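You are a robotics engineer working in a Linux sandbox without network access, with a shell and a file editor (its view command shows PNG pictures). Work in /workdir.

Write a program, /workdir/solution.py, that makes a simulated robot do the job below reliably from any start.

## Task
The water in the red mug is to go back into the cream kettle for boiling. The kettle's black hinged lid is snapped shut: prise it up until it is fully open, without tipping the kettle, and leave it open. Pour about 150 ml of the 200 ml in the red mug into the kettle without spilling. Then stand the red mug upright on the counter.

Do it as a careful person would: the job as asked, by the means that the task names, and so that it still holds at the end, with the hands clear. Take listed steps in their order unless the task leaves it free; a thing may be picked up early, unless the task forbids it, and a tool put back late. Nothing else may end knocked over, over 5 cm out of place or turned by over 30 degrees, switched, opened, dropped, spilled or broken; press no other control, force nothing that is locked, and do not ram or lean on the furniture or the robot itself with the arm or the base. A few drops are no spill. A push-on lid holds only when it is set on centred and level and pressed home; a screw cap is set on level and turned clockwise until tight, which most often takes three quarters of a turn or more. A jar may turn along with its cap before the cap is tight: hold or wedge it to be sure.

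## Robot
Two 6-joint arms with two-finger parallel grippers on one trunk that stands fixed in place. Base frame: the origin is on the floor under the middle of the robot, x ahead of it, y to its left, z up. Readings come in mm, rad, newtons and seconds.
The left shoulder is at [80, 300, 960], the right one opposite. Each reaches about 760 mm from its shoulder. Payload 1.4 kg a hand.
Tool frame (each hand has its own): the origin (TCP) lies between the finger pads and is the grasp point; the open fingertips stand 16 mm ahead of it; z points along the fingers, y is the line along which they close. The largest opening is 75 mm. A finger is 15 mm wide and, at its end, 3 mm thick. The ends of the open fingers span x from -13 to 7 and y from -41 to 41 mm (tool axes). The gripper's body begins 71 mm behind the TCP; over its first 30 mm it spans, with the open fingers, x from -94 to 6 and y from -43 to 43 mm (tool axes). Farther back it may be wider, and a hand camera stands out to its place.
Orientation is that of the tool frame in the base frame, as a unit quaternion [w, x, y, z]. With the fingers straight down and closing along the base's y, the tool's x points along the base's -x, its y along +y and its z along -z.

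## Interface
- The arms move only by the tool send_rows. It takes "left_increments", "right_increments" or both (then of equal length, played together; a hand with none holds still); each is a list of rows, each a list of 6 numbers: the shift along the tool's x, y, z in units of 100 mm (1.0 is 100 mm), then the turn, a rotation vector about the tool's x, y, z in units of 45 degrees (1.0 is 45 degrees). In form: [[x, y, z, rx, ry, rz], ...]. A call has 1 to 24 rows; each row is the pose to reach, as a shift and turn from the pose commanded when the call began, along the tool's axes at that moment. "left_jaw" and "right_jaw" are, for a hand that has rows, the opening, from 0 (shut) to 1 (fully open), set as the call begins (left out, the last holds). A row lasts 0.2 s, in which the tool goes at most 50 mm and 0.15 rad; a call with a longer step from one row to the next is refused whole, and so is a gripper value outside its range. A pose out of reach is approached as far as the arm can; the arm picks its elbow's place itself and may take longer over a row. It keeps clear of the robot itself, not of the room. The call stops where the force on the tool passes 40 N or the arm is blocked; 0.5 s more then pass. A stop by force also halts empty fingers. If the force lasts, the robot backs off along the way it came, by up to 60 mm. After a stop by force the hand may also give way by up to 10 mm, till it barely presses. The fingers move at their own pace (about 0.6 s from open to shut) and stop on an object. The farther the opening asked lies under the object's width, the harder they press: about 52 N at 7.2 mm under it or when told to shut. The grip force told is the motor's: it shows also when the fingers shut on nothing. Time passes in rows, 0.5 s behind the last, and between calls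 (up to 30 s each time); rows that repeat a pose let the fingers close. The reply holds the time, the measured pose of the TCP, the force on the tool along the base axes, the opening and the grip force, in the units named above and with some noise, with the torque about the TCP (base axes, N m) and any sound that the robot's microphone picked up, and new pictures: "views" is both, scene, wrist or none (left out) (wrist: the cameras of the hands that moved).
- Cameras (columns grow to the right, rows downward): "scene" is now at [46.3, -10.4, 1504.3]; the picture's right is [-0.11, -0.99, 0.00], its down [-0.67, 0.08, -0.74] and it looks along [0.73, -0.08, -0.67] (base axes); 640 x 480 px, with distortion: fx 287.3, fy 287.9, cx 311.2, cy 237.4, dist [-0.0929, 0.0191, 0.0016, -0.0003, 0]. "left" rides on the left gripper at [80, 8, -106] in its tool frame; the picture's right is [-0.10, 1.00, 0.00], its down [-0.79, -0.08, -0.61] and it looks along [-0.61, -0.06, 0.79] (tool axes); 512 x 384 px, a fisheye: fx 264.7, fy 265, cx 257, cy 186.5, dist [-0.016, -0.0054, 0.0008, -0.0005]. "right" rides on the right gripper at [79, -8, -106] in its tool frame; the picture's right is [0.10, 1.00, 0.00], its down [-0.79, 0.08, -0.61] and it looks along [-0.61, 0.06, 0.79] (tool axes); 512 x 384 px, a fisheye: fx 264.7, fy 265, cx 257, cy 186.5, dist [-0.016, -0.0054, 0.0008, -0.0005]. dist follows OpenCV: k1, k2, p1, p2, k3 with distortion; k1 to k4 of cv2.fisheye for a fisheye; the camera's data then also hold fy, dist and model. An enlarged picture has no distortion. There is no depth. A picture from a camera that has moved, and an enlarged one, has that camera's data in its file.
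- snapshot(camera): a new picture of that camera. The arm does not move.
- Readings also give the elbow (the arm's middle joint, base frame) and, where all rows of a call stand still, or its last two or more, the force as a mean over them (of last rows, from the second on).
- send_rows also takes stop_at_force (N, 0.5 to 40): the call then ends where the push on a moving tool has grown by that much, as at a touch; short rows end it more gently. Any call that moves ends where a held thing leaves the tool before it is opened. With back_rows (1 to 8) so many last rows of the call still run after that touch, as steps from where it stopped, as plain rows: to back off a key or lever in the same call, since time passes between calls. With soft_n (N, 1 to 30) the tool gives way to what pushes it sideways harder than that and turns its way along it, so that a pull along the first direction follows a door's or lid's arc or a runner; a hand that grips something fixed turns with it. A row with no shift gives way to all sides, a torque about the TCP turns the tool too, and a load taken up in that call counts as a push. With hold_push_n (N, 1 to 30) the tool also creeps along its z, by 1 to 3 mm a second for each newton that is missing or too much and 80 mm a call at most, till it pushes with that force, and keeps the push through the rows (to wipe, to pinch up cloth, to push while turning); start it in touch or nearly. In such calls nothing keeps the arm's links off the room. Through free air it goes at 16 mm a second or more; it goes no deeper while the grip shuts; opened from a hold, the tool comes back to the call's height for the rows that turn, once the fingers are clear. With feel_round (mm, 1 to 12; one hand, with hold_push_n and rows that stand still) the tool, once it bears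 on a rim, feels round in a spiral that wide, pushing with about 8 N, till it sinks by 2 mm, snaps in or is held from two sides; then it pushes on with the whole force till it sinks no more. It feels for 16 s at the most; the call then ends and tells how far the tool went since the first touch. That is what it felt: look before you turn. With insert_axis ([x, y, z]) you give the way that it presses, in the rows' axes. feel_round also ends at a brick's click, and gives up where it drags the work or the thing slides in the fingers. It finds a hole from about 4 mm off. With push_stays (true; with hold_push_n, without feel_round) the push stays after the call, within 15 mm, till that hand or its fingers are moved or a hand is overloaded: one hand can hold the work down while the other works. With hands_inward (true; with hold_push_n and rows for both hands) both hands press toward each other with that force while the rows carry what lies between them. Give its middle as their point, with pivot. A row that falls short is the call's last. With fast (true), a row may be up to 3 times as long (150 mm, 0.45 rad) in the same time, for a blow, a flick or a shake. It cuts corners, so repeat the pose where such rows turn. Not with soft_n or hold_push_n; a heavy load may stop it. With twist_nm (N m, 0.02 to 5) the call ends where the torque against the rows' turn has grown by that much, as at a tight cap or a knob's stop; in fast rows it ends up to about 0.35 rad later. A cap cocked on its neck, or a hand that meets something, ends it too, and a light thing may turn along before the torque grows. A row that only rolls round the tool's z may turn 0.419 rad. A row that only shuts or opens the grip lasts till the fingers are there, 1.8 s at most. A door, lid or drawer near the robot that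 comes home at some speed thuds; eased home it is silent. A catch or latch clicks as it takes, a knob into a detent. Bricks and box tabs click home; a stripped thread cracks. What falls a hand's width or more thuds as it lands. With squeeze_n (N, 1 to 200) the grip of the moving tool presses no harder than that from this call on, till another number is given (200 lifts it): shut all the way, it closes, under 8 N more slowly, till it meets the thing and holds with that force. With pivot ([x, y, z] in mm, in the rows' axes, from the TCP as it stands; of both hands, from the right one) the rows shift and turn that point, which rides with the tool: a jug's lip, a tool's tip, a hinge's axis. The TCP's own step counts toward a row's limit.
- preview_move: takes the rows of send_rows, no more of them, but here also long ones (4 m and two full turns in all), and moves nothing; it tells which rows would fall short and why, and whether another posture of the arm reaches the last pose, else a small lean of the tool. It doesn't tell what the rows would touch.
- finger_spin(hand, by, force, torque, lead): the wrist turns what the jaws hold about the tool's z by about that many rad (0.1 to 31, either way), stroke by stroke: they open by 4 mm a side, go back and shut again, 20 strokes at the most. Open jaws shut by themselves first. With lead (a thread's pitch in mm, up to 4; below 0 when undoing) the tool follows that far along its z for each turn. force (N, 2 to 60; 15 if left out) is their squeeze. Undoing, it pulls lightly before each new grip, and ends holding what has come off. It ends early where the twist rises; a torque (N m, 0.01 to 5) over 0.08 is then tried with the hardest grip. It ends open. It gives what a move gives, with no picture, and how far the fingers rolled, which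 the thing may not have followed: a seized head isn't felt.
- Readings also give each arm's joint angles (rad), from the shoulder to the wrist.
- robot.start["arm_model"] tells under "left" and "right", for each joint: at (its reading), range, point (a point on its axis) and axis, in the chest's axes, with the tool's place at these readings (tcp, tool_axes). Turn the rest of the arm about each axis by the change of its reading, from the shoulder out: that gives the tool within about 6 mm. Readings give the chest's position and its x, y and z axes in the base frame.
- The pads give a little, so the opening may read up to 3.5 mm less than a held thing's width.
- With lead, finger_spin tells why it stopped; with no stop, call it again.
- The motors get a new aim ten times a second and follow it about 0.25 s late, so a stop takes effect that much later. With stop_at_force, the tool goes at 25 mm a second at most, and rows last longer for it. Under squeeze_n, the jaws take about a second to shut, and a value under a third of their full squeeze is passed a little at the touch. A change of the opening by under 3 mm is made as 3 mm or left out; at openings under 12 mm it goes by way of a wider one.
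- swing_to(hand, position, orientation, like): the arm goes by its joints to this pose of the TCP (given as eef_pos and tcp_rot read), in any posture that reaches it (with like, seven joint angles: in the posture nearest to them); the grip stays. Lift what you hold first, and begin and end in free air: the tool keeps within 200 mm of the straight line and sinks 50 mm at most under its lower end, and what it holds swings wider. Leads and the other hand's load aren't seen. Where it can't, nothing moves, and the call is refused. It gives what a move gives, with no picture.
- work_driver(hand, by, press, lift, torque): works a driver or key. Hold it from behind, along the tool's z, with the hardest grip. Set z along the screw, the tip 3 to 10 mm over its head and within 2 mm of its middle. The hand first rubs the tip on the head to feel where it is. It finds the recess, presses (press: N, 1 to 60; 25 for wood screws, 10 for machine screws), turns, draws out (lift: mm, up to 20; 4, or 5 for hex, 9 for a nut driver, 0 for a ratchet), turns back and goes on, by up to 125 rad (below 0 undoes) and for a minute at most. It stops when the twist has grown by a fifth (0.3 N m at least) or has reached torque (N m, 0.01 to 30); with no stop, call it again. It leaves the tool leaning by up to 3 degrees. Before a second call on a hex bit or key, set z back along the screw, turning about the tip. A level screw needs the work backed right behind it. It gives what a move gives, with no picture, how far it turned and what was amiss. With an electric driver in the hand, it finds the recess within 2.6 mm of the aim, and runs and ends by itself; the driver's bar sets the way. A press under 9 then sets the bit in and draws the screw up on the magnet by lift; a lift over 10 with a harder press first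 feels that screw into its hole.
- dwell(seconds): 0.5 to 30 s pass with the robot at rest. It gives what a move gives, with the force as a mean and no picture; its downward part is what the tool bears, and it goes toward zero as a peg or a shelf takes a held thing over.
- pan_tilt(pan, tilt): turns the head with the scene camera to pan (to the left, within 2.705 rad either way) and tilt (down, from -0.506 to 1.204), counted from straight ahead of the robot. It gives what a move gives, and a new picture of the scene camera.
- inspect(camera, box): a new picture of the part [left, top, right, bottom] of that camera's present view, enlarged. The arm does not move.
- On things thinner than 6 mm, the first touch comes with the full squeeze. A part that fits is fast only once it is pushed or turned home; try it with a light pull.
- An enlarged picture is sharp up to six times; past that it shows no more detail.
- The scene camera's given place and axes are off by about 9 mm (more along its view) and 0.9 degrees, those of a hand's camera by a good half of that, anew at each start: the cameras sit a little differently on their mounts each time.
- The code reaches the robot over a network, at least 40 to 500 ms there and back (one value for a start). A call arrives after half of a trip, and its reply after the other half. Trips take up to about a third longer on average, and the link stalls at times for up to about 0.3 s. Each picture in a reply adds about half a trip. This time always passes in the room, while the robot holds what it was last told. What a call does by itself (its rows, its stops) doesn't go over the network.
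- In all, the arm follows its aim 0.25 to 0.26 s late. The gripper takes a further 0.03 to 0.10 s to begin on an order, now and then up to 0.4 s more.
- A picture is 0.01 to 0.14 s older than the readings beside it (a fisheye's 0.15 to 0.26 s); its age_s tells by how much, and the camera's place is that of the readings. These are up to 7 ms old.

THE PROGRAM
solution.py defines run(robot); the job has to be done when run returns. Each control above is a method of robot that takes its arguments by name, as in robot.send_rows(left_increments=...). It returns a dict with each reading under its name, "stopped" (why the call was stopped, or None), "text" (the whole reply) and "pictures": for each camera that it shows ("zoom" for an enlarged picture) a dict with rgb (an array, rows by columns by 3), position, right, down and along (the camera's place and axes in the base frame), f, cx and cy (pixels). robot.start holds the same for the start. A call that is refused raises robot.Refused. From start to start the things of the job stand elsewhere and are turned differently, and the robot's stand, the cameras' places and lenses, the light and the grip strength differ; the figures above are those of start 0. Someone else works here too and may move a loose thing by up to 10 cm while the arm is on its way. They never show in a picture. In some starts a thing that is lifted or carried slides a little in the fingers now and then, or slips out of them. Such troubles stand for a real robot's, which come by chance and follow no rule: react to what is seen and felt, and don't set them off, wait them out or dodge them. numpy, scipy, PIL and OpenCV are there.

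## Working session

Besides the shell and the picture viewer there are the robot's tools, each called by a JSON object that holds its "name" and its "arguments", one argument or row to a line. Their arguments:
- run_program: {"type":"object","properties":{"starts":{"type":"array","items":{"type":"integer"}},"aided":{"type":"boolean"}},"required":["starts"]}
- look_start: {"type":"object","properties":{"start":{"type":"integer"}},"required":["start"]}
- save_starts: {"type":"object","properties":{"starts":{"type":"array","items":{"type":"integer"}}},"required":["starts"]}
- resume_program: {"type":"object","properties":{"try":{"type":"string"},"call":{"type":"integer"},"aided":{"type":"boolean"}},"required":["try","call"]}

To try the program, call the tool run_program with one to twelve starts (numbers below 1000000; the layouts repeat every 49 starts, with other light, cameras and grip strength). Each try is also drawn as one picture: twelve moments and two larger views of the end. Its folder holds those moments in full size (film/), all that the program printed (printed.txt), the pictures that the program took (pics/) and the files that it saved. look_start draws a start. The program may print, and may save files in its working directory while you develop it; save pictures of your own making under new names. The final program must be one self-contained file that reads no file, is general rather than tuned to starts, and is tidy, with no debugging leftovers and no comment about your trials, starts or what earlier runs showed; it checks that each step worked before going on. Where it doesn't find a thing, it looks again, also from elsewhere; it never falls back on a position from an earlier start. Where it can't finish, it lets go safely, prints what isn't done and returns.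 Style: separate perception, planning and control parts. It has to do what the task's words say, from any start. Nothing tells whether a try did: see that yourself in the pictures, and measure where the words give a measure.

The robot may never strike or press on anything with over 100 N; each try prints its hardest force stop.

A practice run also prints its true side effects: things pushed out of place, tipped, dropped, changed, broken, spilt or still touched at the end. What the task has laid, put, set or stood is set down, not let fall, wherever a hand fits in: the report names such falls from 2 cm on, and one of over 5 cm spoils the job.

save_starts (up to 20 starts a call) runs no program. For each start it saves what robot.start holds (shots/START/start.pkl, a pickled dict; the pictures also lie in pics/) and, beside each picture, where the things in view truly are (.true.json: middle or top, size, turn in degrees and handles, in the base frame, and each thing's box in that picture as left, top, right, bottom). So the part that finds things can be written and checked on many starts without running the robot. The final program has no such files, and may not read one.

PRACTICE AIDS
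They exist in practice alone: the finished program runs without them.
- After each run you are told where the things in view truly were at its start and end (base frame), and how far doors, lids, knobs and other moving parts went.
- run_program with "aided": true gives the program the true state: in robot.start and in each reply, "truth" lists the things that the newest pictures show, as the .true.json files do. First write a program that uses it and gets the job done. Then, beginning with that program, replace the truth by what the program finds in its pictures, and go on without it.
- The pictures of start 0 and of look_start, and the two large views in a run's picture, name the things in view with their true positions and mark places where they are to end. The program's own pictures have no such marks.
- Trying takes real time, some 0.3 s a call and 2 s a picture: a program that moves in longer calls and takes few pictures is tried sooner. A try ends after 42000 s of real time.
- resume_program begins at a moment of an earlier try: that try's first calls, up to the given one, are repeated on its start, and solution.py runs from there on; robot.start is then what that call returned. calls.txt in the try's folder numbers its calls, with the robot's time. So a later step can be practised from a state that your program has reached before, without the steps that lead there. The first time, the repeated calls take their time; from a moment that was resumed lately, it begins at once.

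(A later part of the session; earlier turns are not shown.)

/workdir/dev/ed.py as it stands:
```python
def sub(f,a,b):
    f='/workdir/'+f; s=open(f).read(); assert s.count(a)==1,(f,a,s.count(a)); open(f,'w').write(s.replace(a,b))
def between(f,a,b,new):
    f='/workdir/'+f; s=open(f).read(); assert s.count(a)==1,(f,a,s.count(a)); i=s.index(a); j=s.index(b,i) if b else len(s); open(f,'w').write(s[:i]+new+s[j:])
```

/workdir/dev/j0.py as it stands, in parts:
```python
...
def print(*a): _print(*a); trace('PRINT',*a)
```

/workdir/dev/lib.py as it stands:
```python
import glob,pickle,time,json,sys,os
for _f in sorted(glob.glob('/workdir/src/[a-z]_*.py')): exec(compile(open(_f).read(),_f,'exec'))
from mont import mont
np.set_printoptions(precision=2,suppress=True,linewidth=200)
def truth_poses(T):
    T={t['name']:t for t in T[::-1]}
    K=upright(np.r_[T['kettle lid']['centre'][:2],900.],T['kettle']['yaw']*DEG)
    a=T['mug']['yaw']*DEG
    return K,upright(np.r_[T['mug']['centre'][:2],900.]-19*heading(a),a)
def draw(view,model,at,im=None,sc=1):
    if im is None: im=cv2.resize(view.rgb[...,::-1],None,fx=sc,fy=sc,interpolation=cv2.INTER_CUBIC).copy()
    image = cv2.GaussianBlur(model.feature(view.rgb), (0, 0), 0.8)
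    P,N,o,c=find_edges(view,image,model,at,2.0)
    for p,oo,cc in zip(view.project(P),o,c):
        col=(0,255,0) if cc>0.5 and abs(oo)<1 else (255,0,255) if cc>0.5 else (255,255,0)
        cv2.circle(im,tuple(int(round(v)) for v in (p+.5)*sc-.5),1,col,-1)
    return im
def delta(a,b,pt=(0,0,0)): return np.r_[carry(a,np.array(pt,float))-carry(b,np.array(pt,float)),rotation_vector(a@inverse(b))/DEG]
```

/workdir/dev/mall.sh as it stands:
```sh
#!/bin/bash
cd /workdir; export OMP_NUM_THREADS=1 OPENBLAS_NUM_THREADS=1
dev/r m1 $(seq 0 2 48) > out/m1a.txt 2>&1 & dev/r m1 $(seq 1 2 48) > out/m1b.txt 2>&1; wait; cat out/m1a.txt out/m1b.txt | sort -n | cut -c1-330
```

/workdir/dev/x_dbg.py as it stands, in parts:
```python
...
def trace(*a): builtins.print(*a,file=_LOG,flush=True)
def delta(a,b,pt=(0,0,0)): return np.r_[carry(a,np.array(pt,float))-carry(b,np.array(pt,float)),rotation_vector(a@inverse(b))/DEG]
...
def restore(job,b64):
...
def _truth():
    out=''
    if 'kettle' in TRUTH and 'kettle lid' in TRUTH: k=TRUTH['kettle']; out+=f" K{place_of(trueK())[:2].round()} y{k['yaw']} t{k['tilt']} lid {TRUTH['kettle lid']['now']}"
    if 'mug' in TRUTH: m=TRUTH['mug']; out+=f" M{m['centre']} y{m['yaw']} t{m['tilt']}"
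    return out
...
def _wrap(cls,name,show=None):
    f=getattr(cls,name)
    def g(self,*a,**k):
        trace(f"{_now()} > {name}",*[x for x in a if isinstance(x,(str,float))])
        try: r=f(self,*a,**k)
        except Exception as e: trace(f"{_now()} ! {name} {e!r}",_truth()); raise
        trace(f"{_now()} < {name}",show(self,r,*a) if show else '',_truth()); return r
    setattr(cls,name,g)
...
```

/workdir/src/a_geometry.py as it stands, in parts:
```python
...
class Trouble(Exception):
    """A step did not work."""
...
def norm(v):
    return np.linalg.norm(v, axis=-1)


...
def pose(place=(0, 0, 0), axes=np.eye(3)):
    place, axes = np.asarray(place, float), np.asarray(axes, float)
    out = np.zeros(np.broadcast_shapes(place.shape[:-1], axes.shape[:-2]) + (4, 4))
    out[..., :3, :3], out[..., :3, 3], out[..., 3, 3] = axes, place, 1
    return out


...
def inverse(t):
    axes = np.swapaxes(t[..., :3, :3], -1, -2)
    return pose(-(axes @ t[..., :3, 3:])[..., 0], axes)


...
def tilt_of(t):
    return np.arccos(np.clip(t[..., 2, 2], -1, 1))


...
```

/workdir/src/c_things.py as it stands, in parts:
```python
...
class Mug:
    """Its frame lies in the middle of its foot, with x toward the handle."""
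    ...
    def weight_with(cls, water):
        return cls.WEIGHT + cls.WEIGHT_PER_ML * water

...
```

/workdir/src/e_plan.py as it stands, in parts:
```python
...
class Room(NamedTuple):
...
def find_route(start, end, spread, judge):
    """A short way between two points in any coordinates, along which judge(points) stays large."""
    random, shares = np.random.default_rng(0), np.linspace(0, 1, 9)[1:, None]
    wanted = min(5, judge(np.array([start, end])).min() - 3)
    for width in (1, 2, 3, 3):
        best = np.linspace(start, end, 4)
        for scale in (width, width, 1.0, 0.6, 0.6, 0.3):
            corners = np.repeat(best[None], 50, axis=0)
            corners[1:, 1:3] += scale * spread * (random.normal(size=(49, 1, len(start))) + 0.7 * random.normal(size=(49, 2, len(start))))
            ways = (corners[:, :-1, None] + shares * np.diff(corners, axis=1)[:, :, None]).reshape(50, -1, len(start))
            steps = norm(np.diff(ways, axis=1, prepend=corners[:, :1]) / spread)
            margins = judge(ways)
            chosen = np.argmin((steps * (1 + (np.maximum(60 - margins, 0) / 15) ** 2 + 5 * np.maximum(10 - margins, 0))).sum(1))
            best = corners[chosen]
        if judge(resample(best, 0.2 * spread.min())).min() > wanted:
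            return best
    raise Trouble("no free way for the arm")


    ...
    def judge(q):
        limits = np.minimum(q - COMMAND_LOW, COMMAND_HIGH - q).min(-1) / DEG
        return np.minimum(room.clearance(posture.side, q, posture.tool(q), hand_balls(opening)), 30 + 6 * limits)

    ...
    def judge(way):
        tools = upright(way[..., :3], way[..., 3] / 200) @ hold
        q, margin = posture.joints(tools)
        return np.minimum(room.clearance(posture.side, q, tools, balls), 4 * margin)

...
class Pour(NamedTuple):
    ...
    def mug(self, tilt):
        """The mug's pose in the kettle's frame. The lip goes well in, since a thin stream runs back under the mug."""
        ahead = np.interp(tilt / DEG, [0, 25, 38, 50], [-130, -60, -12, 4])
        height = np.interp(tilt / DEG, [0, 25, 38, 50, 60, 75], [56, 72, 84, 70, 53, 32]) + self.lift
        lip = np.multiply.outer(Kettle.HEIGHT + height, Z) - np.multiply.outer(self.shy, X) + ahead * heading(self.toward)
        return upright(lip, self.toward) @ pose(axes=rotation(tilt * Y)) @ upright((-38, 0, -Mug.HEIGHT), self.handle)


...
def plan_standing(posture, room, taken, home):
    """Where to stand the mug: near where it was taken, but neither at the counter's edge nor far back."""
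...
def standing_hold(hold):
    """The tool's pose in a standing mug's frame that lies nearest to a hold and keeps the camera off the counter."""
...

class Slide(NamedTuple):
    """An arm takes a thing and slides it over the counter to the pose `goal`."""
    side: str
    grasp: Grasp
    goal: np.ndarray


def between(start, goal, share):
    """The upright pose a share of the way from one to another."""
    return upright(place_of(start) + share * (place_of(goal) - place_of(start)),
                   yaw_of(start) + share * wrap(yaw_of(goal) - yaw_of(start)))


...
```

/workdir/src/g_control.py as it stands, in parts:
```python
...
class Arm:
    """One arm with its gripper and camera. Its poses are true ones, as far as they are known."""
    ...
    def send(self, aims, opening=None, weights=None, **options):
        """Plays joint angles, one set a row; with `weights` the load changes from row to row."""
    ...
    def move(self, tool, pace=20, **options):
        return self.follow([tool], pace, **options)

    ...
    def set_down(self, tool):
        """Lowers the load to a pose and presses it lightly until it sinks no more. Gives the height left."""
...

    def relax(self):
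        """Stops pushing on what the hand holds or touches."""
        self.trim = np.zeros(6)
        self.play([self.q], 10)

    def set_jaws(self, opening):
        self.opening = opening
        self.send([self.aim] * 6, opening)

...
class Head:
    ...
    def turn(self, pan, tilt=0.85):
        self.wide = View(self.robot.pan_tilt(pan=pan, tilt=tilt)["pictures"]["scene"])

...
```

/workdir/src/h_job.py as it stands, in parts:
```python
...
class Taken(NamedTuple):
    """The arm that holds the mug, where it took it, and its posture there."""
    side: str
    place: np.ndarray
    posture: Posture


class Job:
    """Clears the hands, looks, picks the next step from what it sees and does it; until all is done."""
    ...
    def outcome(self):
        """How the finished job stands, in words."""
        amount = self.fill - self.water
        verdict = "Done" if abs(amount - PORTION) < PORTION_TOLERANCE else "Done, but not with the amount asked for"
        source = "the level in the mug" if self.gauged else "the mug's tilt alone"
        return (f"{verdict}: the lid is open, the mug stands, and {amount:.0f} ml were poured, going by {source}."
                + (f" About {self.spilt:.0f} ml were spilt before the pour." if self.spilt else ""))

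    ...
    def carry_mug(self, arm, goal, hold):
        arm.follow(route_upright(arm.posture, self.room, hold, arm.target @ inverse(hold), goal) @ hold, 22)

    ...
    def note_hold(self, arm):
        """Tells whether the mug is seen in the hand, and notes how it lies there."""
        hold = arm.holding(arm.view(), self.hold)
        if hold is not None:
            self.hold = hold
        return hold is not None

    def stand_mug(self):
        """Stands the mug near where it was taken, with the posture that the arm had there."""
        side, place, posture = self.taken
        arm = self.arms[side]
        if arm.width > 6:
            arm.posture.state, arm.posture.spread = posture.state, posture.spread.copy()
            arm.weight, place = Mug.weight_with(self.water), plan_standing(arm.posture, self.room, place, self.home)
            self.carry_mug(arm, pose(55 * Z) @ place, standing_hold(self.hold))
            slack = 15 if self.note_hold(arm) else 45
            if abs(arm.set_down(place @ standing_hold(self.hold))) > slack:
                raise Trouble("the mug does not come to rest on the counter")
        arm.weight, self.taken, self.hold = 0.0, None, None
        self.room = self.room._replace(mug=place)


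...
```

{"name": "run_program", "arguments": {
  "starts": [131,132,133,134,135,137,139,140,142,143,144,146],
  "aided": true
}}

```text
start 131: the program ran to its end; ended at 402 s after 188 calls; force stops 0; side effects: none; picture: runs/045_start131/film.png
truly, at the start (base frame, mm): kettle lid middle [526.0, 219.0, 1099.0], turned to -0.0 degrees (shut 0.0, open 82.0); mug middle [455.0, -131.0, 947.0], turned 28.0 degrees; kettle middle [509.0, 197.0, 998.0], turned -128.0 degrees; tea counter top [560.0, 0.0, 900.0], turned -90.0 degrees; kettle switch middle [418.0, 237.0, 922.0], turned to -0.0 degrees (shut 0.0, open 14.0); sponge middle [500.0, 530.0, 916.0]; left tea cupboard door middle [395.0, 395.0, 477.0], turned to 0.0 degrees (shut 0.0, open 100.0); parts carton middle [548.0, -344.0, 533.0], turned -93.0 degrees; mug middle [750.0, -223.0, 947.0], turned 38.0 degrees
truly, at the end (base frame, mm): kettle lid middle [503.0, 177.0, 1156.0], turned to 81.9 degrees (shut 0.0, open 82.0); mug middle [464.0, -127.0, 947.0], turned 117.0 degrees; kettle middle [515.0, 195.0, 998.0], turned -126.0 degrees; tea counter top [560.0, 0.0, 900.0], turned -90.0 degrees; sponge middle [500.0, 530.0, 916.0]; kettle switch middle [423.0, 233.0, 922.0], turned to 0.0 degrees (shut 0.0, open 14.0)
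truly, parts that move: kettle lid turns from 0 (shut) to 82 (open) degrees: -0 at the start, -0 to 82 on the way, 81.9 at the end; kettle switch turns from 0 (shut) to 14 (open) degrees: -0 at the start, -0 to -0 on the way, 0 at the end; left tea cupboard door turns from 0 (shut) to 100 (open) degrees: 0 at the start, 0 to 0 on the way, 0 at the end
Done: the lid is open, the mug stands, and 149 ml were poured, going by the level in the mug.

start 132: the program ran to its end; ended at 352 s after 169 calls; force stops 0; side effects: none; picture: runs/045_start132/film.png
truly, at the start (base frame, mm): kettle lid middle [589.0, 116.0, 1099.0], turned to -0.0 degrees (shut 0.0, open 82.0); mug middle [501.0, -134.0, 947.0], turned -38.0 degrees; kettle middle [594.0, 88.0, 998.0], turned -79.0 degrees; tea counter top [560.0, 50.0, 900.0], turned -90.0 degrees; kettle switch middle [503.0, 47.0, 922.0], turned to -0.0 degrees (shut 0.0, open 14.0); sponge middle [500.0, 580.0, 916.0]; parts carton middle [548.0, -294.0, 533.0], turned -93.0 degrees; left tea cupboard door middle [395.0, 445.0, 477.0], turned to 0.0 degrees (shut 0.0, open 100.0)
truly, at the end (base frame, mm): kettle lid middle [601.0, 63.0, 1156.0], turned to 82.0 degrees (shut 0.0, open 82.0); mug middle [484.0, -116.0, 947.0], turned 107.0 degrees; kettle middle [597.0, 85.0, 998.0], turned -81.0 degrees; tea counter top [560.0, 50.0, 900.0], turned -90.0 degrees; sponge middle [500.0, 580.0, 916.0]
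truly, parts that move: kettle lid turns from 0 (shut) to 82 (open) degrees: -0 at the start, -0 to 82 on the way, 82 at the end; kettle switch turns from 0 (shut) to 14 (open) degrees: -0 at the start, -0 to -0 on the way, 0 at the end; left tea cupboard door turns from 0 (shut) to 100 (open) degrees: 0 at the start, 0 to 0 on the way, 0 at the end
Done: the lid is open, the mug stands, and 150 ml were poured, going by the level in the mug.

start 133: the program ran to its end; ended at 285 s after 151 calls; force stops 0; side effects: none; picture: runs/045_start133/film.png
truly, at the start (base frame, mm): kettle lid middle [554.0, 135.0, 1099.0], turned to -0.0 degrees (shut 0.0, open 82.0); mug middle [642.0, -160.0, 947.0], turned 98.0 degrees; kettle middle [558.0, 163.0, 998.0], turned 82.0 degrees; tea counter top [660.0, -50.0, 900.0], turned -90.0 degrees; sponge middle [600.0, 480.0, 916.0]; mug middle [791.0, -320.0, 947.0], turned 38.0 degrees; left tea cupboard door middle [495.0, 345.0, 477.0], turned to 0.0 degrees (shut 0.0, open 100.0)
truly, at the end (base frame, mm): kettle lid middle [564.0, 187.0, 1156.0], turned to 81.8 degrees (shut 0.0, open 82.0); mug middle [556.0, -127.0, 947.0], turned 136.0 degrees; kettle middle [561.0, 166.0, 998.0], turned 83.0 degrees; tea counter top [660.0, -50.0, 900.0], turned -90.0 degrees; sponge middle [600.0, 480.0, 916.0]
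truly, parts that move: kettle lid turns from 0 (shut) to 82 (open) degrees: -0 at the start, -0 to 81.9 on the way, 81.8 at the end; left tea cupboard door turns from 0 (shut) to 100 (open) degrees: 0 at the start, 0 to 0 on the way, 0 at the end; kettle switch turns from 0 (shut) to 14 (open) degrees: 0 at the start, 0 to 0 on the way, 0 at the end
Trouble: the mug seems to have been moved.
Done: the lid is open, the mug stands, and 151 ml were poured, going by the level in the mug.

start 134: the program ran to its end; ended at 210 s after 90 calls; force stops 0; side effects: none; picture: runs/045_start134/film.png
truly, at the start (base frame, mm): kettle lid middle [512.0, 57.0, 1099.0], turned to -0.0 degrees (shut 0.0, open 82.0); mug middle [555.0, -196.0, 947.0], turned -130.0 degrees; kettle middle [539.0, 65.0, 998.0], turned 19.0 degrees; tea counter top [510.0, 0.0, 900.0], turned -90.0 degrees; sponge middle [450.0, 530.0, 916.0]; kettle switch middle [593.0, -18.0, 922.0], turned to -0.0 degrees (shut 0.0, open 14.0)
truly, at the end (base frame, mm): kettle lid middle [560.0, 73.0, 1156.0], turned to 81.9 degrees (shut 0.0, open 82.0); mug middle [558.0, -192.0, 947.0], turned -129.0 degrees; kettle middle [539.0, 65.0, 998.0], turned 19.0 degrees; sponge middle [450.0, 530.0, 916.0]
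truly, parts that move: kettle lid turns from 0 (shut) to 82 (open) degrees: -0 at the start, -0 to 81.9 on the way, 81.9 at the end; kettle switch turns from 0 (shut) to 14 (open) degrees: -0 at the start, -0 to -0 on the way, 0 at the end
Trouble: the kettle seems to have been moved.
Done: the lid is open, the mug stands, and 154 ml were poured, going by the level in the mug.

start 135: the program ran to its end; ended at 368 s after 169 calls; force stops 0; side effects: none; picture: runs/045_start135/film.png
truly, at the start (base frame, mm): kettle lid middle [566.0, 143.0, 1099.0], turned to -0.0 degrees (shut 0.0, open 82.0); mug middle [586.0, -198.0, 947.0], turned 15.0 degrees; kettle middle [589.0, 158.0, 998.0], turned 33.0 degrees; tea counter top [660.0, -50.0, 900.0], turned -90.0 degrees; sponge middle [600.0, 480.0, 916.0]; kettle switch middle [662.0, 91.0, 922.0], turned to -0.0 degrees (shut 0.0, open 14.0); left tea cupboard door middle [495.0, 345.0, 477.0], turned to 0.0 degrees (shut 0.0, open 100.0); parts carton middle [648.0, -394.0, 533.0], turned -93.0 degrees
truly, at the end (base frame, mm): kettle lid middle [608.0, 171.0, 1156.0], turned to 81.9 degrees (shut 0.0, open 82.0); mug middle [546.0, -155.0, 947.0], turned 118.0 degrees; kettle middle [590.0, 159.0, 998.0], turned 34.0 degrees; tea counter top [660.0, -50.0, 900.0], turned -90.0 degrees; sponge middle [600.0, 480.0, 916.0]
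truly, parts that move: kettle lid turns from 0 (shut) to 82 (open) degrees: -0 at the start, -0 to 81.9 on the way, 81.9 at the end; kettle switch turns from 0 (shut) to 14 (open) degrees: -0 at the start, -0 to -0 on the way, 0 at the end; left tea cupboard door turns from 0 (shut) to 100 (open) degrees: 0 at the start, 0 to 0 on the way, 0 at the end
Done: the lid is open, the mug stands, and 150 ml were poured, going by the level in the mug.

start 137: the program ran to its end; ended at 451 s after 236 calls; force stops 0; side effects: spilled 25 ml or g; something was spilt; picture: runs/045_start137/film.png
truly, at the start (base frame, mm): kettle lid middle [597.0, 110.0, 1099.0], turned to -0.0 degrees (shut 0.0, open 82.0); mug middle [693.0, -224.0, 947.0], turned -78.0 degrees; kettle middle [615.0, 88.0, 998.0], turned -48.0 degrees; tea counter top [660.0, -150.0, 900.0], turned -90.0 degrees; sponge middle [600.0, 380.0, 916.0]; kettle switch middle [558.0, 6.0, 922.0], turned to -0.0 degrees (shut 0.0, open 14.0); middle tea cupboard door middle [495.0, -230.0, 477.0], turned to 0.0 degrees (shut 0.0, open 100.0); left tea cupboard door middle [495.0, 245.0, 477.0], turned to 0.0 degrees (shut 0.0, open 100.0); mug middle [850.0, -294.0, 947.0], turned 38.0 degrees
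truly, at the end (base frame, mm): kettle lid middle [634.0, 70.0, 1156.0], turned to 81.9 degrees (shut 0.0, open 82.0); mug middle [569.0, -131.0, 947.0], turned 137.0 degrees; kettle middle [619.0, 86.0, 998.0], turned -49.0 degrees; tea counter top [660.0, -150.0, 900.0], turned -90.0 degrees; sponge middle [600.0, 380.0, 916.0]
truly, parts that move: kettle lid turns from 0 (shut) to 82 (open) degrees: -0 at the start, -0 to 81.9 on the way, 81.9 at the end; kettle switch turns from 0 (shut) to 14 (open) degrees: -0 at the start, -0 to -0 on the way, 0 at the end; middle tea cupboard door turns from 0 (shut) to 100 (open) degrees: 0 at the start, 0 to 0 on the way, 0 at the end; left tea cupboard door turns from 0 (shut) to 100 (open) degrees: 0 at the start, 0 to 0 on the way, 0 at the end
Trouble: the left arm was stopped: stopped in row 8 (left hand): the held thing left the tool; the commanded pose is now the measured one.
Done: the lid is open, the mug stands, and 157 ml were poured, going by the level in the mug. About 26 ml were spilt before the pour.

start 139: the program ran to its end; ended at 390 s after 200 calls; force stops 0; side effects: none; picture: runs/045_start139/film.png
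truly, at the start (base frame, mm): kettle lid middle [562.0, 184.0, 1099.0], turned to -0.0 degrees (shut 0.0, open 82.0); mug middle [643.0, -117.0, 947.0], turned 103.0 degrees; kettle middle [535.0, 176.0, 998.0], turned -162.0 degrees; tea counter top [610.0, 0.0, 900.0], turned -90.0 degrees; kettle switch middle [482.0, 261.0, 922.0], turned to -0.0 degrees (shut 0.0, open 14.0); sponge middle [550.0, 530.0, 916.0]; left tea cupboard door middle [445.0, 395.0, 477.0], turned to 0.0 degrees (shut 0.0, open 100.0)
truly, at the end (base frame, mm): kettle lid middle [514.0, 159.0, 1156.0], turned to 81.8 degrees (shut 0.0, open 82.0); mug middle [512.0, -120.0, 947.0], turned 122.0 degrees; kettle middle [534.0, 168.0, 998.0], turned -159.0 degrees; tea counter top [610.0, 0.0, 900.0], turned -90.0 degrees; sponge middle [550.0, 530.0, 916.0]; kettle switch middle [477.0, 249.0, 922.0], turned to 0.0 degrees (shut 0.0, open 14.0)
truly, parts that move: kettle lid turns from 0 (shut) to 82 (open) degrees: -0 at the start, -0 to 82 on the way, 81.8 at the end; kettle switch turns from 0 (shut) to 14 (open) degrees: -0 at the start, -0 to -0 on the way, 0 at the end; left tea cupboard door turns from 0 (shut) to 100 (open) degrees: 0 at the start, 0 to 0 on the way, 0 at the end
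Done: the lid is open, the mug stands, and 149 ml were poured, going by the level in the mug.

start 140: the program ran to its end; ended at 403 s after 191 calls; force stops 0; side effects: none; picture: runs/045_start140/film.png
truly, at the start (base frame, mm): kettle lid middle [505.0, 152.0, 1099.0], turned to -0.0 degrees (shut 0.0, open 82.0); mug middle [636.0, -200.0, 947.0], turned 14.0 degrees; kettle middle [522.0, 175.0, 998.0], turned 56.0 degrees; tea counter top [610.0, 0.0, 900.0], turned -90.0 degrees; sponge middle [550.0, 530.0, 916.0]; kettle switch middle [615.0, 141.0, 922.0], turned to -0.0 degrees (shut 0.0, open 14.0); left tea cupboard door middle [445.0, 395.0, 477.0], turned to 0.0 degrees (shut 0.0, open 100.0)
truly, at the end (base frame, mm): kettle lid middle [534.0, 194.0, 1156.0], turned to 82.0 degrees (shut 0.0, open 82.0); mug middle [514.0, -186.0, 947.0], turned 121.0 degrees; kettle middle [523.0, 176.0, 998.0], turned 56.0 degrees; tea counter top [610.0, 0.0, 900.0], turned -90.0 degrees; sponge middle [550.0, 530.0, 916.0]
truly, parts that move: kettle lid turns from 0 (shut) to 82 (open) degrees: -0 at the start, -0 to 82 on the way, 82 at the end; kettle switch turns from 0 (shut) to 14 (open) degrees: -0 at the start, -0 to -0 on the way, 0 at the end; left tea cupboard door turns from 0 (shut) to 100 (open) degrees: 0 at the start, 0 to 0 on the way, 0 at the end
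Trouble: the mug is not where it was.
Trouble: something keeps the right hand from the mug.
Done: the lid is open, the mug stands, and 139 ml were poured, going by the level in the mug.

start 142: the program ran to its end; ended at 358 s after 169 calls; force stops 0; side effects: none; picture: runs/045_start142/film.png
truly, at the start (base frame, mm): kettle lid middle [569.0, 167.0, 1099.0], turned to -0.0 degrees (shut 0.0, open 82.0); mug middle [649.0, -170.0, 947.0], turned 116.0 degrees; kettle middle [597.0, 167.0, 998.0], turned 2.0 degrees; tea counter top [660.0, -50.0, 900.0], turned -90.0 degrees; sponge middle [600.0, 480.0, 916.0]; kettle switch middle [624.0, 71.0, 922.0], turned to -0.0 degrees (shut 0.0, open 14.0); left tea cupboard door middle [495.0, 345.0, 477.0], turned to 0.0 degrees (shut 0.0, open 100.0)
truly, at the end (base frame, mm): kettle lid middle [628.0, 168.0, 1156.0], turned to 81.9 degrees (shut 0.0, open 82.0); mug middle [556.0, -144.0, 947.0], turned 127.0 degrees; kettle middle [606.0, 167.0, 998.0], turned 2.0 degrees; tea counter top [660.0, -50.0, 900.0], turned -90.0 degrees; sponge middle [600.0, 480.0, 916.0]
truly, parts that move: kettle lid turns from 0 (shut) to 82 (open) degrees: -0 at the start, -0 to 82 on the way, 81.9 at the end; kettle switch turns from 0 (shut) to 14 (open) degrees: -0 at the start, -0 to -0 on the way, 0 at the end; left tea cupboard door turns from 0 (shut) to 100 (open) degrees: 0 at the start, 0 to 0 on the way, 0 at the end
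Trouble: the kettle seems to have been moved.
Trouble: the lid stays shut.
Done: the lid is open, the mug stands, and 149 ml were poured, going by the level in the mug.

start 143: the program ran to its end; ended at 320 s after 148 calls; force stops 0; side effects: none; picture: runs/045_start143/film.png
truly, at the start (base frame, mm): kettle lid middle [538.0, 119.0, 1099.0], turned to -0.0 degrees (shut 0.0, open 82.0); mug middle [594.0, -216.0, 947.0], turned -10.0 degrees; kettle middle [537.0, 91.0, 998.0], turned -89.0 degrees; tea counter top [560.0, -150.0, 900.0], turned -90.0 degrees; sponge middle [500.0, 380.0, 916.0]; kettle switch middle [441.0, 65.0, 922.0], turned to -0.0 degrees (shut 0.0, open 14.0); left tea cupboard door middle [395.0, 245.0, 477.0], turned to 0.0 degrees (shut 0.0, open 100.0); middle tea cupboard door middle [395.0, -230.0, 477.0], turned to 0.0 degrees (shut 0.0, open 100.0); mug middle [750.0, -303.0, 947.0], turned 38.0 degrees
truly, at the end (base frame, mm): kettle lid middle [538.0, 68.0, 1156.0], turned to 82.0 degrees (shut 0.0, open 82.0); mug middle [493.0, -152.0, 947.0], turned 128.0 degrees; kettle middle [538.0, 90.0, 998.0], turned -89.0 degrees; tea counter top [560.0, -150.0, 900.0], turned -90.0 degrees; sponge middle [500.0, 380.0, 916.0]
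truly, parts that move: kettle lid turns from 0 (shut) to 82 (open) degrees: -0 at the start, -0 to 82 on the way, 82 at the end; kettle switch turns from 0 (shut) to 14 (open) degrees: -0 at the start, -0 to -0 on the way, 0 at the end; left tea cupboard door turns from 0 (shut) to 100 (open) degrees: 0 at the start, 0 to 0 on the way, 0 at the end; middle tea cupboard door turns from 0 (shut) to 100 (open) degrees: 0 at the start, 0 to 0 on the way, 0 at the end
Trouble: the kettle seems to have been moved.
Done: the lid is open, the mug stands, and 149 ml were poured, going by the level in the mug.

start 144: the program ran to its end; ended at 294 s after 141 calls; force stops 0; side effects: none; picture: runs/045_start144/film.png
truly, at the start (base frame, mm): kettle lid middle [581.0, 12.0, 1099.0], turned to -0.0 degrees (shut 0.0, open 82.0); mug middle [575.0, -270.0, 947.0], turned 70.0 degrees; kettle middle [592.0, 38.0, 998.0], turned 68.0 degrees; tea counter top [660.0, -50.0, 900.0], turned -90.0 degrees; sponge middle [600.0, 480.0, 916.0]; mug middle [791.0, -320.0, 947.0], turned 38.0 degrees; left tea cupboard door middle [495.0, 345.0, 477.0], turned to 0.0 degrees (shut 0.0, open 100.0); parts carton middle [648.0, -394.0, 533.0], turned -93.0 degrees
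truly, at the end (base frame, mm): kettle lid middle [606.0, 67.0, 1156.0], turned to 81.9 degrees (shut 0.0, open 82.0); mug middle [572.0, -273.0, 947.0], turned 129.0 degrees; kettle middle [599.0, 47.0, 998.0], turned 71.0 degrees; sponge middle [600.0, 480.0, 916.0]
truly, parts that move: kettle lid turns from 0 (shut) to 82 (open) degrees: -0 at the start, -0 to 81.9 on the way, 81.9 at the end; left tea cupboard door turns from 0 (shut) to 100 (open) degrees: 0 at the start, 0 to 0 on the way, 0 at the end
Done: the lid is open, the mug stands, and 147 ml were poured, going by the level in the mug.

start 146: the program ran to its end; ended at 576 s after 255 calls; force stops 0; side effects: kettle was pushed out of place; mug red is still touched; picture: runs/045_start146/film.png
truly, at the start (base frame, mm): kettle lid middle [541.0, 193.0, 1099.0], turned to -0.0 degrees (shut 0.0, open 82.0); mug middle [594.0, -80.0, 947.0], turned -163.0 degrees; kettle middle [516.0, 181.0, 998.0], turned -153.0 degrees; tea counter top [510.0, 100.0, 900.0], turned -90.0 degrees; kettle switch middle [451.0, 256.0, 922.0], turned to -0.0 degrees (shut 0.0, open 14.0); sponge middle [450.0, 630.0, 916.0]; coffee machine switch middle [645.0, -608.0, 923.0], turned to -7.0 degrees (shut -7.0, open 7.0)
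truly, at the end (base frame, mm): kettle lid middle [542.0, 126.0, 1156.0], turned to 82.0 degrees (shut 0.0, open 82.0); mug middle [567.0, -91.0, 965.0], turned 172.0 degrees; kettle middle [543.0, 148.0, 998.0], turned -94.0 degrees; mug middle [744.0, -170.0, 947.0], turned 38.0 degrees; mug middle [744.0, 150.0, 947.0], turned 136.0 degrees
truly, parts that move: kettle lid turns from 0 (shut) to 82 (open) degrees: -0 at the start, -0 to 82 on the way, 82 at the end; kettle switch turns from 0 (shut) to 14 (open) degrees: -0 at the start, -0 to -0 on the way, 0 at the end; coffee machine switch turns from -7 (shut) to 7 (open) degrees: -7 at the start, -7 to -7 on the way, -7 at the end
Trouble: the mug has slid in the fingers.
Trouble: the mug does not come to rest on the counter.
Trouble: the mug does not come to rest on the counter.
Trouble: the mug does not come to rest on the counter.
Trouble: the mug does not come to rest on the counter.
Trouble: the mug does not come to rest on the counter.
Trouble: the mug does not come to rest on the counter.
Trouble: the mug does not come to rest on the counter.
Giving up: the mug does not come to rest on the counter. Not done: pouring, standing the mug on the counter, putting the kettle back.
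```

```bash
cd /workdir; sed -n '/> pour_mug/,$p' runs/045_start146/trace.txt | grep -v "standing\|lid_angle\|sees_moved\|look " | cut -c1-175 | head -26; echo ....; sed -n '/> pour_mug/,$p' runs/045_start137/trace.txt | grep -v "standing\|lid_angle\|sees_moved" | cut -c1-235 | sed -n 7,16p
```

```text
171s #88 > pour_mug
171s #88 > take mug
209s #108 < take left width 12.5  K[545. 176.] y-94.0 t0 lid 82.0 M[593.0, -90.0, 948.0] y166.0 t1
   held 0.88
   hold [ 7.8  0.1 24.   1.9 27.5  0.5] w 13.9 tilt 27.8 lag [ 1.5  2.2 -0.8 -0.2 -0.3  0.7] true 33
216s #112 ! pour_mug Trouble('the mug has slid in the fingers')  K[545. 176.] y-94.0 t0 lid 82.0 M[580.0, -82.0, 971.0] y168.0 t33
PRINT Trouble: the mug has slid in the fingers.
218s #116 > stand_mug
   held 0.9
   hold [ 7.2 -0.3 23.9  2.  27.3  0.4] w 13.9 tilt 14.7 lag [ 1.2 -1.2 -4.7 -0.3  0.   0. ] true 21
236s #118 > set_down
253s #129 < set_down 21.3 [10.  -8.2 21.3 -5.5 -6.   0.6]  K[545. 176.] y-94.0 t0 lid 82.0 M[583.0, -100.0, 957.0] y166.0 t13
253s #129 ! stand_mug Trouble('the mug does not come to rest on the counter')  K[545. 176.] y-94.0 t0 lid 82.0 M[583.0, -100.0, 957.0] y166.0 t13
PRINT Trouble: the mug does not come to rest on the counter.
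254s #133 > stand_mug
   held 0.82
   hold [ 8.3 -0.6 28.2  0.3 27.5  0.1] w 13.8 tilt 14.6 lag [ 0.1  0.6  2.1 -0.4 -0.6  0.2] true 25
280s #136 > set_down
298s #147 < set_down 21.1 [ 8.1 -6.7 21.1 -5.1 -6.2  1.4]  K[545. 176.] y-94.0 t0 lid 82.0 M[579.0, -98.0, 959.0] y167.0 t16
298s #147 ! stand_mug Trouble('the mug does not come to rest on the counter')  K[545. 176.] y-94.0 t0 lid 82.0 M[579.0, -98.0, 959.0] y167.0 t16
PRINT Trouble: the mug does not come to rest on the counter.
299s #151 > stand_mug
   held 0.82
   hold [ 8.3 -0.2 28.4 -0.2 26.8  0.6] w 13.8 tilt 11.7 lag [ 0.9 -0.   4.3 -0.6 -0.5  0.3] true 22
326s #154 > set_down
343s #165 < set_down 20.2 [ 8.1 -8.  20.2 -5.2 -6.   1.2]  K[545. 176.] y-94.0 t0 lid 82.0 M[579.0, -99.0, 959.0] y168.0 t15
....
   look Mug 0.84 span 12 off [ 2.4 -4.5 -0.4 -0.2 -0.3 -1.8]
   TEXT 208.5 ['stopped in row 8 (left hand): the held thing left the tool; the commanded pose is now the measured one']
209s #110 ! pour_mug Trouble('the left arm was stopped: stopped in row 8 (left hand): the held thing left the tool; the commanded pose is now the measured one')  K[600. 108.] y-49.0 t0 lid 81.9 M[564.0, -118.0, 947.0] y119.0 t0
PRINT Trouble: the left arm was stopped: stopped in row 8 (left hand): the held thing left the tool; the commanded pose is now the measured one.
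210s #112 > stand_mug
210s #112 < stand_mug   K[600. 108.] y-49.0 t0 lid 81.9 M[564.0, -118.0, 947.0] y119.0 t0
228s #116 > survey
230s #119 < survey K[609.  94.] -50 lid 82 M[ 579. -150.] 118 water 175  K[600. 108.] y-49.0 t0 lid 81.9 M[564.0, -118.0, 947.0] y119.0 t0
230s #119 > slide mug
230s #119 > take mug
```

View /workdir/runs/045_start146/film.png

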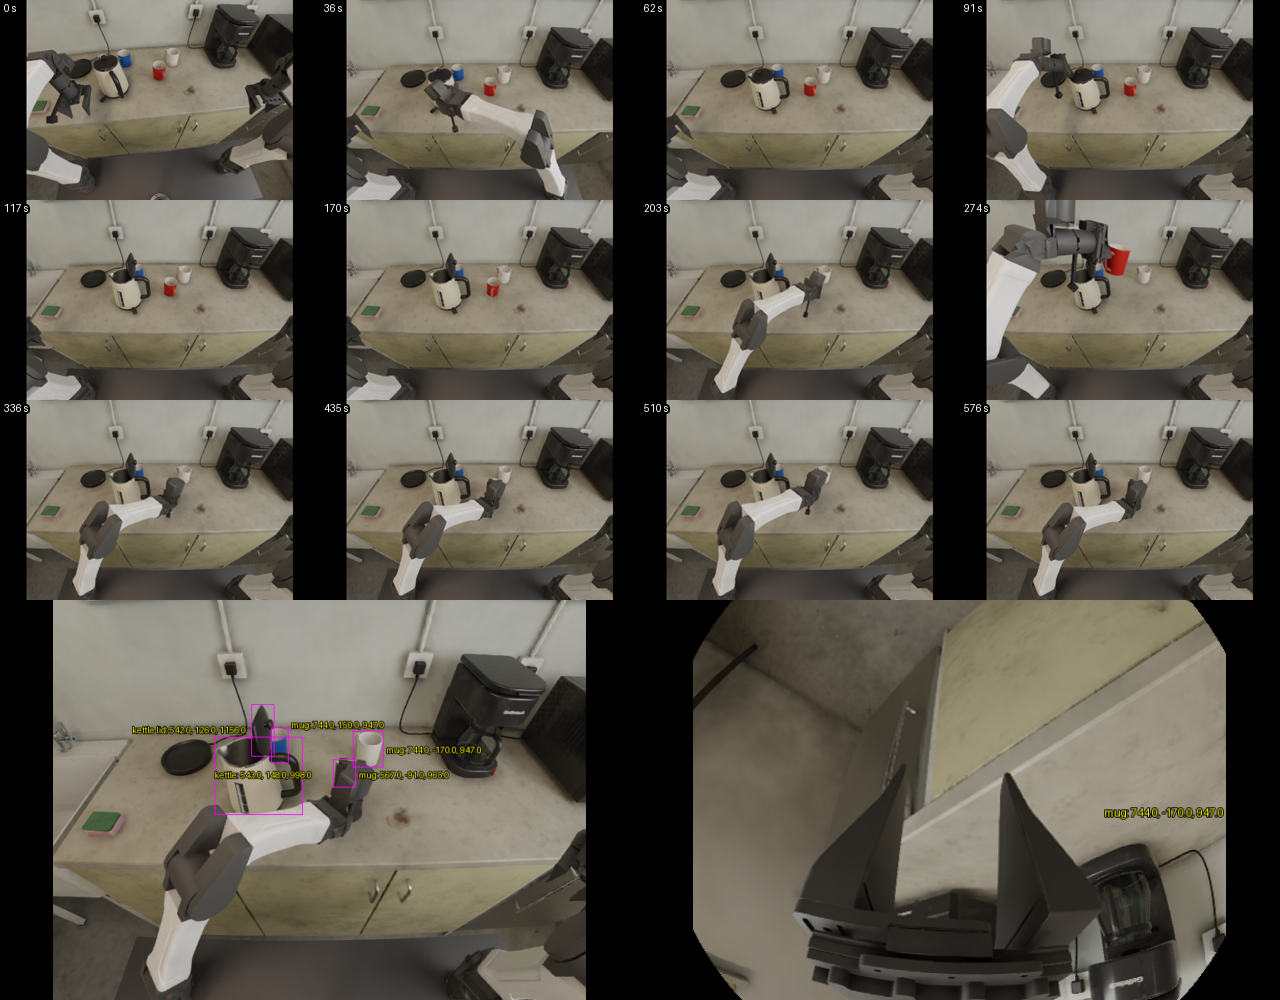

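```bash
cd /workdir && cat dev/a8.py; dev/r a8 039 2>&1 | cut -c1-150; dev/r a8 045 2>&1 | cut -c1-150
```

```text
from lib import *
for f in sorted(glob.glob('runs/'+sys.argv[1]+'*/log.pkl')):
    try: D=pickle.load(open(f,'rb'))
    except Exception: continue
    S=D['snaps']; sent={e['call']:e for e in D['sent']}; ks=sorted(S); prev=None
    for i,k in enumerate(ks):
        j=S[k]['job']
        if j['hold'] is not None and prev is None:
            h0=j['hold']; nxt=[S[m]['job']['hold'] for m in ks[i+1:i+6] if S[m]['job']['hold'] is not None and not np.allclose(S[m]['job']['hold'],h0)]
            e=sent[k]
            print(f.split('/')[1][:3],f.split('/')[1][9:],k,e['side'][0],'pre',delta(h0,HANDLE_HOLD).round(1),'post',delta(nxt[0],HANDLE_HOLD).round(1) if nxt else None,{a:e[a] for a in e if a in('width','grasp')})
        prev=j['hold']
039 114 74 r pre [ 3.   1.  -0.4 -0.4 -1.3  0.2] post [ 3.1  0.7  0.9 -0.3 -2.6 -0. ] {'width': 12.2}
039 115 57 l pre [ 5.6 -0.5  0.8  0.3 -1.   0. ] post [ 5.7 -0.4  1.9  0.3 -2.   0.3] {'width': 12.3}
039 116 101 l pre [ 5.9 -1.9  1.9  0.  -0.7  0. ] post [ 6.4 -2.   3.1 -0.1 -1.8 -0. ] {'width': 12.4}
039 118 95 r pre [ 1.3  0.9  2.3  0.1 -0.4  1.7] post [ 1.3  0.6  3.1  0.2 -0.9  1.9] {'width': 12.6}
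039 119 102 l pre [ 3.2 -0.7  1.9  0.1 -0.  -0.2] post [ 3.4 -0.5  2.2  0.4 -0.3 -0.1] {'width': 12.2}
039 120 74 r pre [ 4.   1.1 -0.1  0.1 -0.5  1.6] post [ 4.2  1.1  0.5 -0.1 -1.   1.6] {'width': 12.2}
039 121 133 l pre [ 2.5 -1.  -0.4  0.1 -0.8  0.1] post [ 2.2 -0.7  0.3  0.2 -1.8  0.4] {'width': 12.2}
039 124 79 l pre [ 3.1 -1.5  0.9  0.3 -0.   0.5] post [ 2.7 -1.6  1.7  0.4 -0.9  0.5] {'width': 12.3}
039 126 77 l pre [ 3.5 -1.2 -1.7  0.3 -0.8  0.2] post [ 2.9 -0.8 -1.4 -0.1 -1.4  0.6] {'width': 12.4}
039 128 169 l pre [ 4.  -0.6  0.9 -0.4 -0.3  0.7] post [ 5.1 -0.7  1.1 -0.8 -0.2  1. ] {'width': 12.2}
039 129 75 l pre [ 4.5 -1.1  1.4  0.3 -0.6 -1.8] post [ 4.7 -1.3  1.2  0.5 -0.8 -1.8] {'width': 12.2}
039 130 80 l pre [ 4.4 -0.5 -0.7 -0.1 -0.8 -0.3] post [ 4.6 -0.6 -0.2 -0.2 -1.7 -0.2] {'width': 12.2}
045 131 100 l pre [ 5.6 -2.2  0.3  0.1 -0.4  0.8] post [ 7.1 -2.4  1.6 -0.7 -1.7  1.4] {'width': 12.3}
045 132 106 l pre [ 4.7 -1.7  1.8  0.2 -0.7 -0.1] post [ 5.  -1.6  3.1 -0.2 -2.   0.2] {'width': 12.5}
045 133 115 l pre [ 5.6 -0.8  0.8  0.3 -0.5  1. ] post [ 4.8 -0.2  1.3 -0.6 -1.3  1.9] {'width': 12.3}
045 134 55 r pre [ 5.9  0.9  0.1 -0.3 -1.3  1.1] post [ 6.7  1.3  1.6 -1.  -2.6  1.4] {'width': 12.2}
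045 135 108 l pre [ 3.7 -1.1 -0.5 -0.1 -0.7  1.3] post [ 4.6 -0.4 -0.2 -0.5 -0.8  1.4] {'width': 12.2}
045 137 108 l pre [ 4.6 -0.4  1.6  0.2 -0.4  1.9] post None {'width': 12.5}
045 137 171 l pre [ 5.5 -0.   1.9 -0.  -1.   0.3] post [ 6.5  0.1  3.2 -0.3 -2.   0.8] {'width': 12.5}
045 139 107 l pre [ 6.1 -2.6  0.8  0.1 -0.6 -0.3] post [ 7.4 -2.3  1.2 -0.2 -0.8 -0. ] {'width': 12.2}
045 140 149 l pre [ 4.7 -0.2  0.3  0.1 -0.4  0.7] post [ 5.3 -0.   1.1 -0.2 -0.8  0.8] {'width': 12.2}
045 142 135 l pre [ 9.  -1.9  0.2  0.  -0.6  0.1] post [10.  -1.8  0.2 -0.2 -0.7  0.4] {'width': 12.3}
045 143 110 l pre [ 4.8 -1.5 -0.3  0.2 -0.6  0.1] post [ 5.5 -1.1  0.7 -0.4 -1.2  0.2] {'width': 12.2}
045 144 76 r pre [ 5.5  0.7  0.5 -0.4 -0.8  2.2] post [ 5.2  0.6  1.9 -0.8  1.4  2.6] {'width': 12.3}
045 146 110 l pre [ 2.8 -1.5  2.4  0.2 -0.4  0.3] post [ 7.8  0.1 24.   1.9 27.5  0.5] {'width': 12.5}
```

```bash
cd /workdir/dev && python3 - <<'E'
from ed import *
f='src/e_plan.py'
between(f,'''            ways = (corners[:, :-1, None] + shares''','''            best = corners[chosen]''','''            ways = (corners[:, :-1, None] + shares * np.diff(corners, axis=1)[:, :, None]).reshape(50, -1, len(start))
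            ways = np.concatenate([corners[:, :1], ways], axis=1)
            margins = judge(ways)
            tolls = 1 + (np.maximum(60 - margins, 0) / 15) ** 2 + 5 * np.maximum(10 - margins, 0)
            chosen = np.argmin((norm(np.diff(ways, axis=1) / spread) * (tolls[:, 1:] + tolls[:, :-1])).sum(1))
''')
sub(f,'''class Slide(NamedTuple):''','''def lowest(mug):
    """The height of the lowest point of a mug's foot."""
    return mug[2, 3] - Mug.FOOT_R * np.sin(tilt_of(mug))


class Slide(NamedTuple):''')
f='src/g_control.py'
sub(f,'''    def relax(self):''','''    def slacken(self, tool):
        """Goes to a pose with an ever lighter grip, so that a load which rests on one edge turns upright in the fingers."""
        self.move(tool, 5)
        for force in (20, 10, 5, 2):
            self.send([self.aim] * 5, 0, squeeze_n=force)

    def relax(self):''')
sub(f,'''        self.opening = opening
        self.send([self.aim] * 6, opening)''','''        self.opening = opening
        self.send([self.aim] * 6, opening, squeeze_n=200)''')
f='src/h_job.py'
sub(f,'''    """The arm that holds the mug, where it took it, and its posture there."""
    side: str
    place: np.ndarray
    posture: Posture
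''','''    """The arm that holds the mug, where it took it, its posture there, and how far off that height the mug may be let go."""
    side: str
    place: np.ndarray
    posture: Posture
    slack: float = 15.0
''')
between(f,'''        side, place, posture = self.taken''','''        arm.weight, self.taken, self.hold = 0.0''','''        side, place, posture, slack = self.taken
        arm = self.arms[side]
        if arm.width > 6:
            arm.posture.state, arm.posture.spread = posture.state, posture.spread.copy()
            arm.weight, place = Mug.weight_with(self.water), plan_standing(arm.posture, self.room, place, self.home)
            self.carry_mug(arm, pose(55 * Z) @ place, standing_hold(self.hold))
            seen = self.note_hold(arm)
            tool = place @ standing_hold(self.hold)
            early = place[2, 3] - lowest(tool @ inverse(self.hold))  # A mug that hangs askew lands on its edge.
            if abs(arm.set_down(pose(early * Z) @ tool)) > slack + (0 if seen else 30):
                self.taken = self.taken._replace(slack=slack + 10)
                raise Trouble("the mug does not come to rest on the counter")
            if early > 5 or not seen:
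                arm.slacken(tool)
''')
E
cat > k8.py <<'E'

_wrap(Arm,'slacken',lambda s,r,t: f'w {s.width} {delta(s.tool,t)}')
_s3=Arm.send
def send3(s,aims,opening=None,weights=None,**k):
    if k.get('squeeze_n',200)<200:
        r=_s3(s,aims,opening,weights,views='wrist',**k); trace('RES squeeze',k['squeeze_n'],r[s.side+'_grasp_force'],s.width,'lag',delta(s.tool,s.target),_truth()[-38:]); return r
    return _s3(s,aims,opening,weights,**k)
Arm.send=send3
@guarded
def run(robot):
    J=restore(Job(robot),STATE); J.head.turn(0.); J.note_hold(J.arms[J.taken.side]); J.unfold=lambda:None
    try: J.run(); print(J.outcome())
    except Trouble as e: print('GIVE UP',e)
E
cd /workdir; sed -n 109,113p runs/045_start146/calls.txt; dev/mk.sh j0.py,k8.py 045_start146 112; SEED=1 dev/mall.sh > out/mall1b.txt;  grep -c " ok " out/mall1b.txt; grep "Trouble\|NOSHOW\|GIVE\|Error" out/mall1b.txt | cut -c1-300; for f in out/mall1.txt out/mall1b.txt; do grep -o "[0-9]*s wet [0-9]*" $f | awk '{a+=$1;b+=$3; if($3>m)m=$3} END{print a/NR,b/NR,m}'; done
```

```text
109 210.5 s send_rows
110 212.6 s send_rows
111 215.2 s send_rows
112 216.3 s send_rows
113 218.3 s pan_tilt
built
49
195.776 53.2041 59
195.816 53.1429 59
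```

{"name": "resume_program", "arguments": {
  "try": "045_start146",
  "call": 112,
  "aided": true
}}

```text
start 146: the program crashed; ended at 436 s after 110 calls; force stops 0; side effects: none; picture: runs/046_start146/film.png
truly, at the start (base frame, mm): kettle lid middle [541.0, 193.0, 1099.0], turned to -0.0 degrees (shut 0.0, open 82.0); mug middle [594.0, -80.0, 947.0], turned -163.0 degrees; kettle middle [516.0, 181.0, 998.0], turned -153.0 degrees; tea counter top [510.0, 100.0, 900.0], turned -90.0 degrees; kettle switch middle [451.0, 256.0, 922.0], turned to -0.0 degrees (shut 0.0, open 14.0); sponge middle [450.0, 630.0, 916.0]; coffee machine switch middle [645.0, -608.0, 923.0], turned to -7.0 degrees (shut -7.0, open 7.0)
truly, at the end (base frame, mm): kettle lid middle [509.0, 170.0, 1156.0], turned to 81.9 degrees (shut 0.0, open 82.0); mug middle [574.0, -93.0, 947.0], turned 160.0 degrees; kettle middle [528.0, 181.0, 998.0], turned -150.0 degrees; tea counter top [510.0, 100.0, 900.0], turned -90.0 degrees; sponge middle [450.0, 630.0, 916.0]; kettle switch middle [459.0, 253.0, 922.0], turned to 0.0 degrees (shut 0.0, open 14.0)
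truly, parts that move: kettle lid turns from 0 (shut) to 82 (open) degrees: -0 at the start, -0 to 82 on the way, 81.9 at the end; kettle switch turns from 0 (shut) to 14 (open) degrees: -0 at the start, -0 to -0 on the way, 0 at the end; coffee machine switch turns from -7 (shut) to 7 (open) degrees: -7 at the start, -7 to -7 on the way, -7 at the end
Done: the lid is open, the mug stands, and 151 ml were poured, going by the level in the mug.
Traceback (most recent call last):
  File "solution.py", line 1972, in run
    finally: trace('real',round(_time.time()-t),'calls',len(CALLS),'in calls',round(sum(c[2] for c in CALLS))); save()
                                                                                                                ~~~~^^
  File "solution.py", line 1951, in save
    def save(): pickle.dump(dict(looks=LOG,sent=SENT,snaps=SNAPS,calls=CALLS),open('log.pkl','wb'))
                ~~~~~~~~~~~^^^^^^^^^^^^^^^^^^^^^^^^^^^^^^^^^^^^^^^^^^^^^^^^^^^^^^^^^^^^^^^^^^^^^^^^
AttributeError: Can't get local object 'run.<locals>.<lambda>'
```

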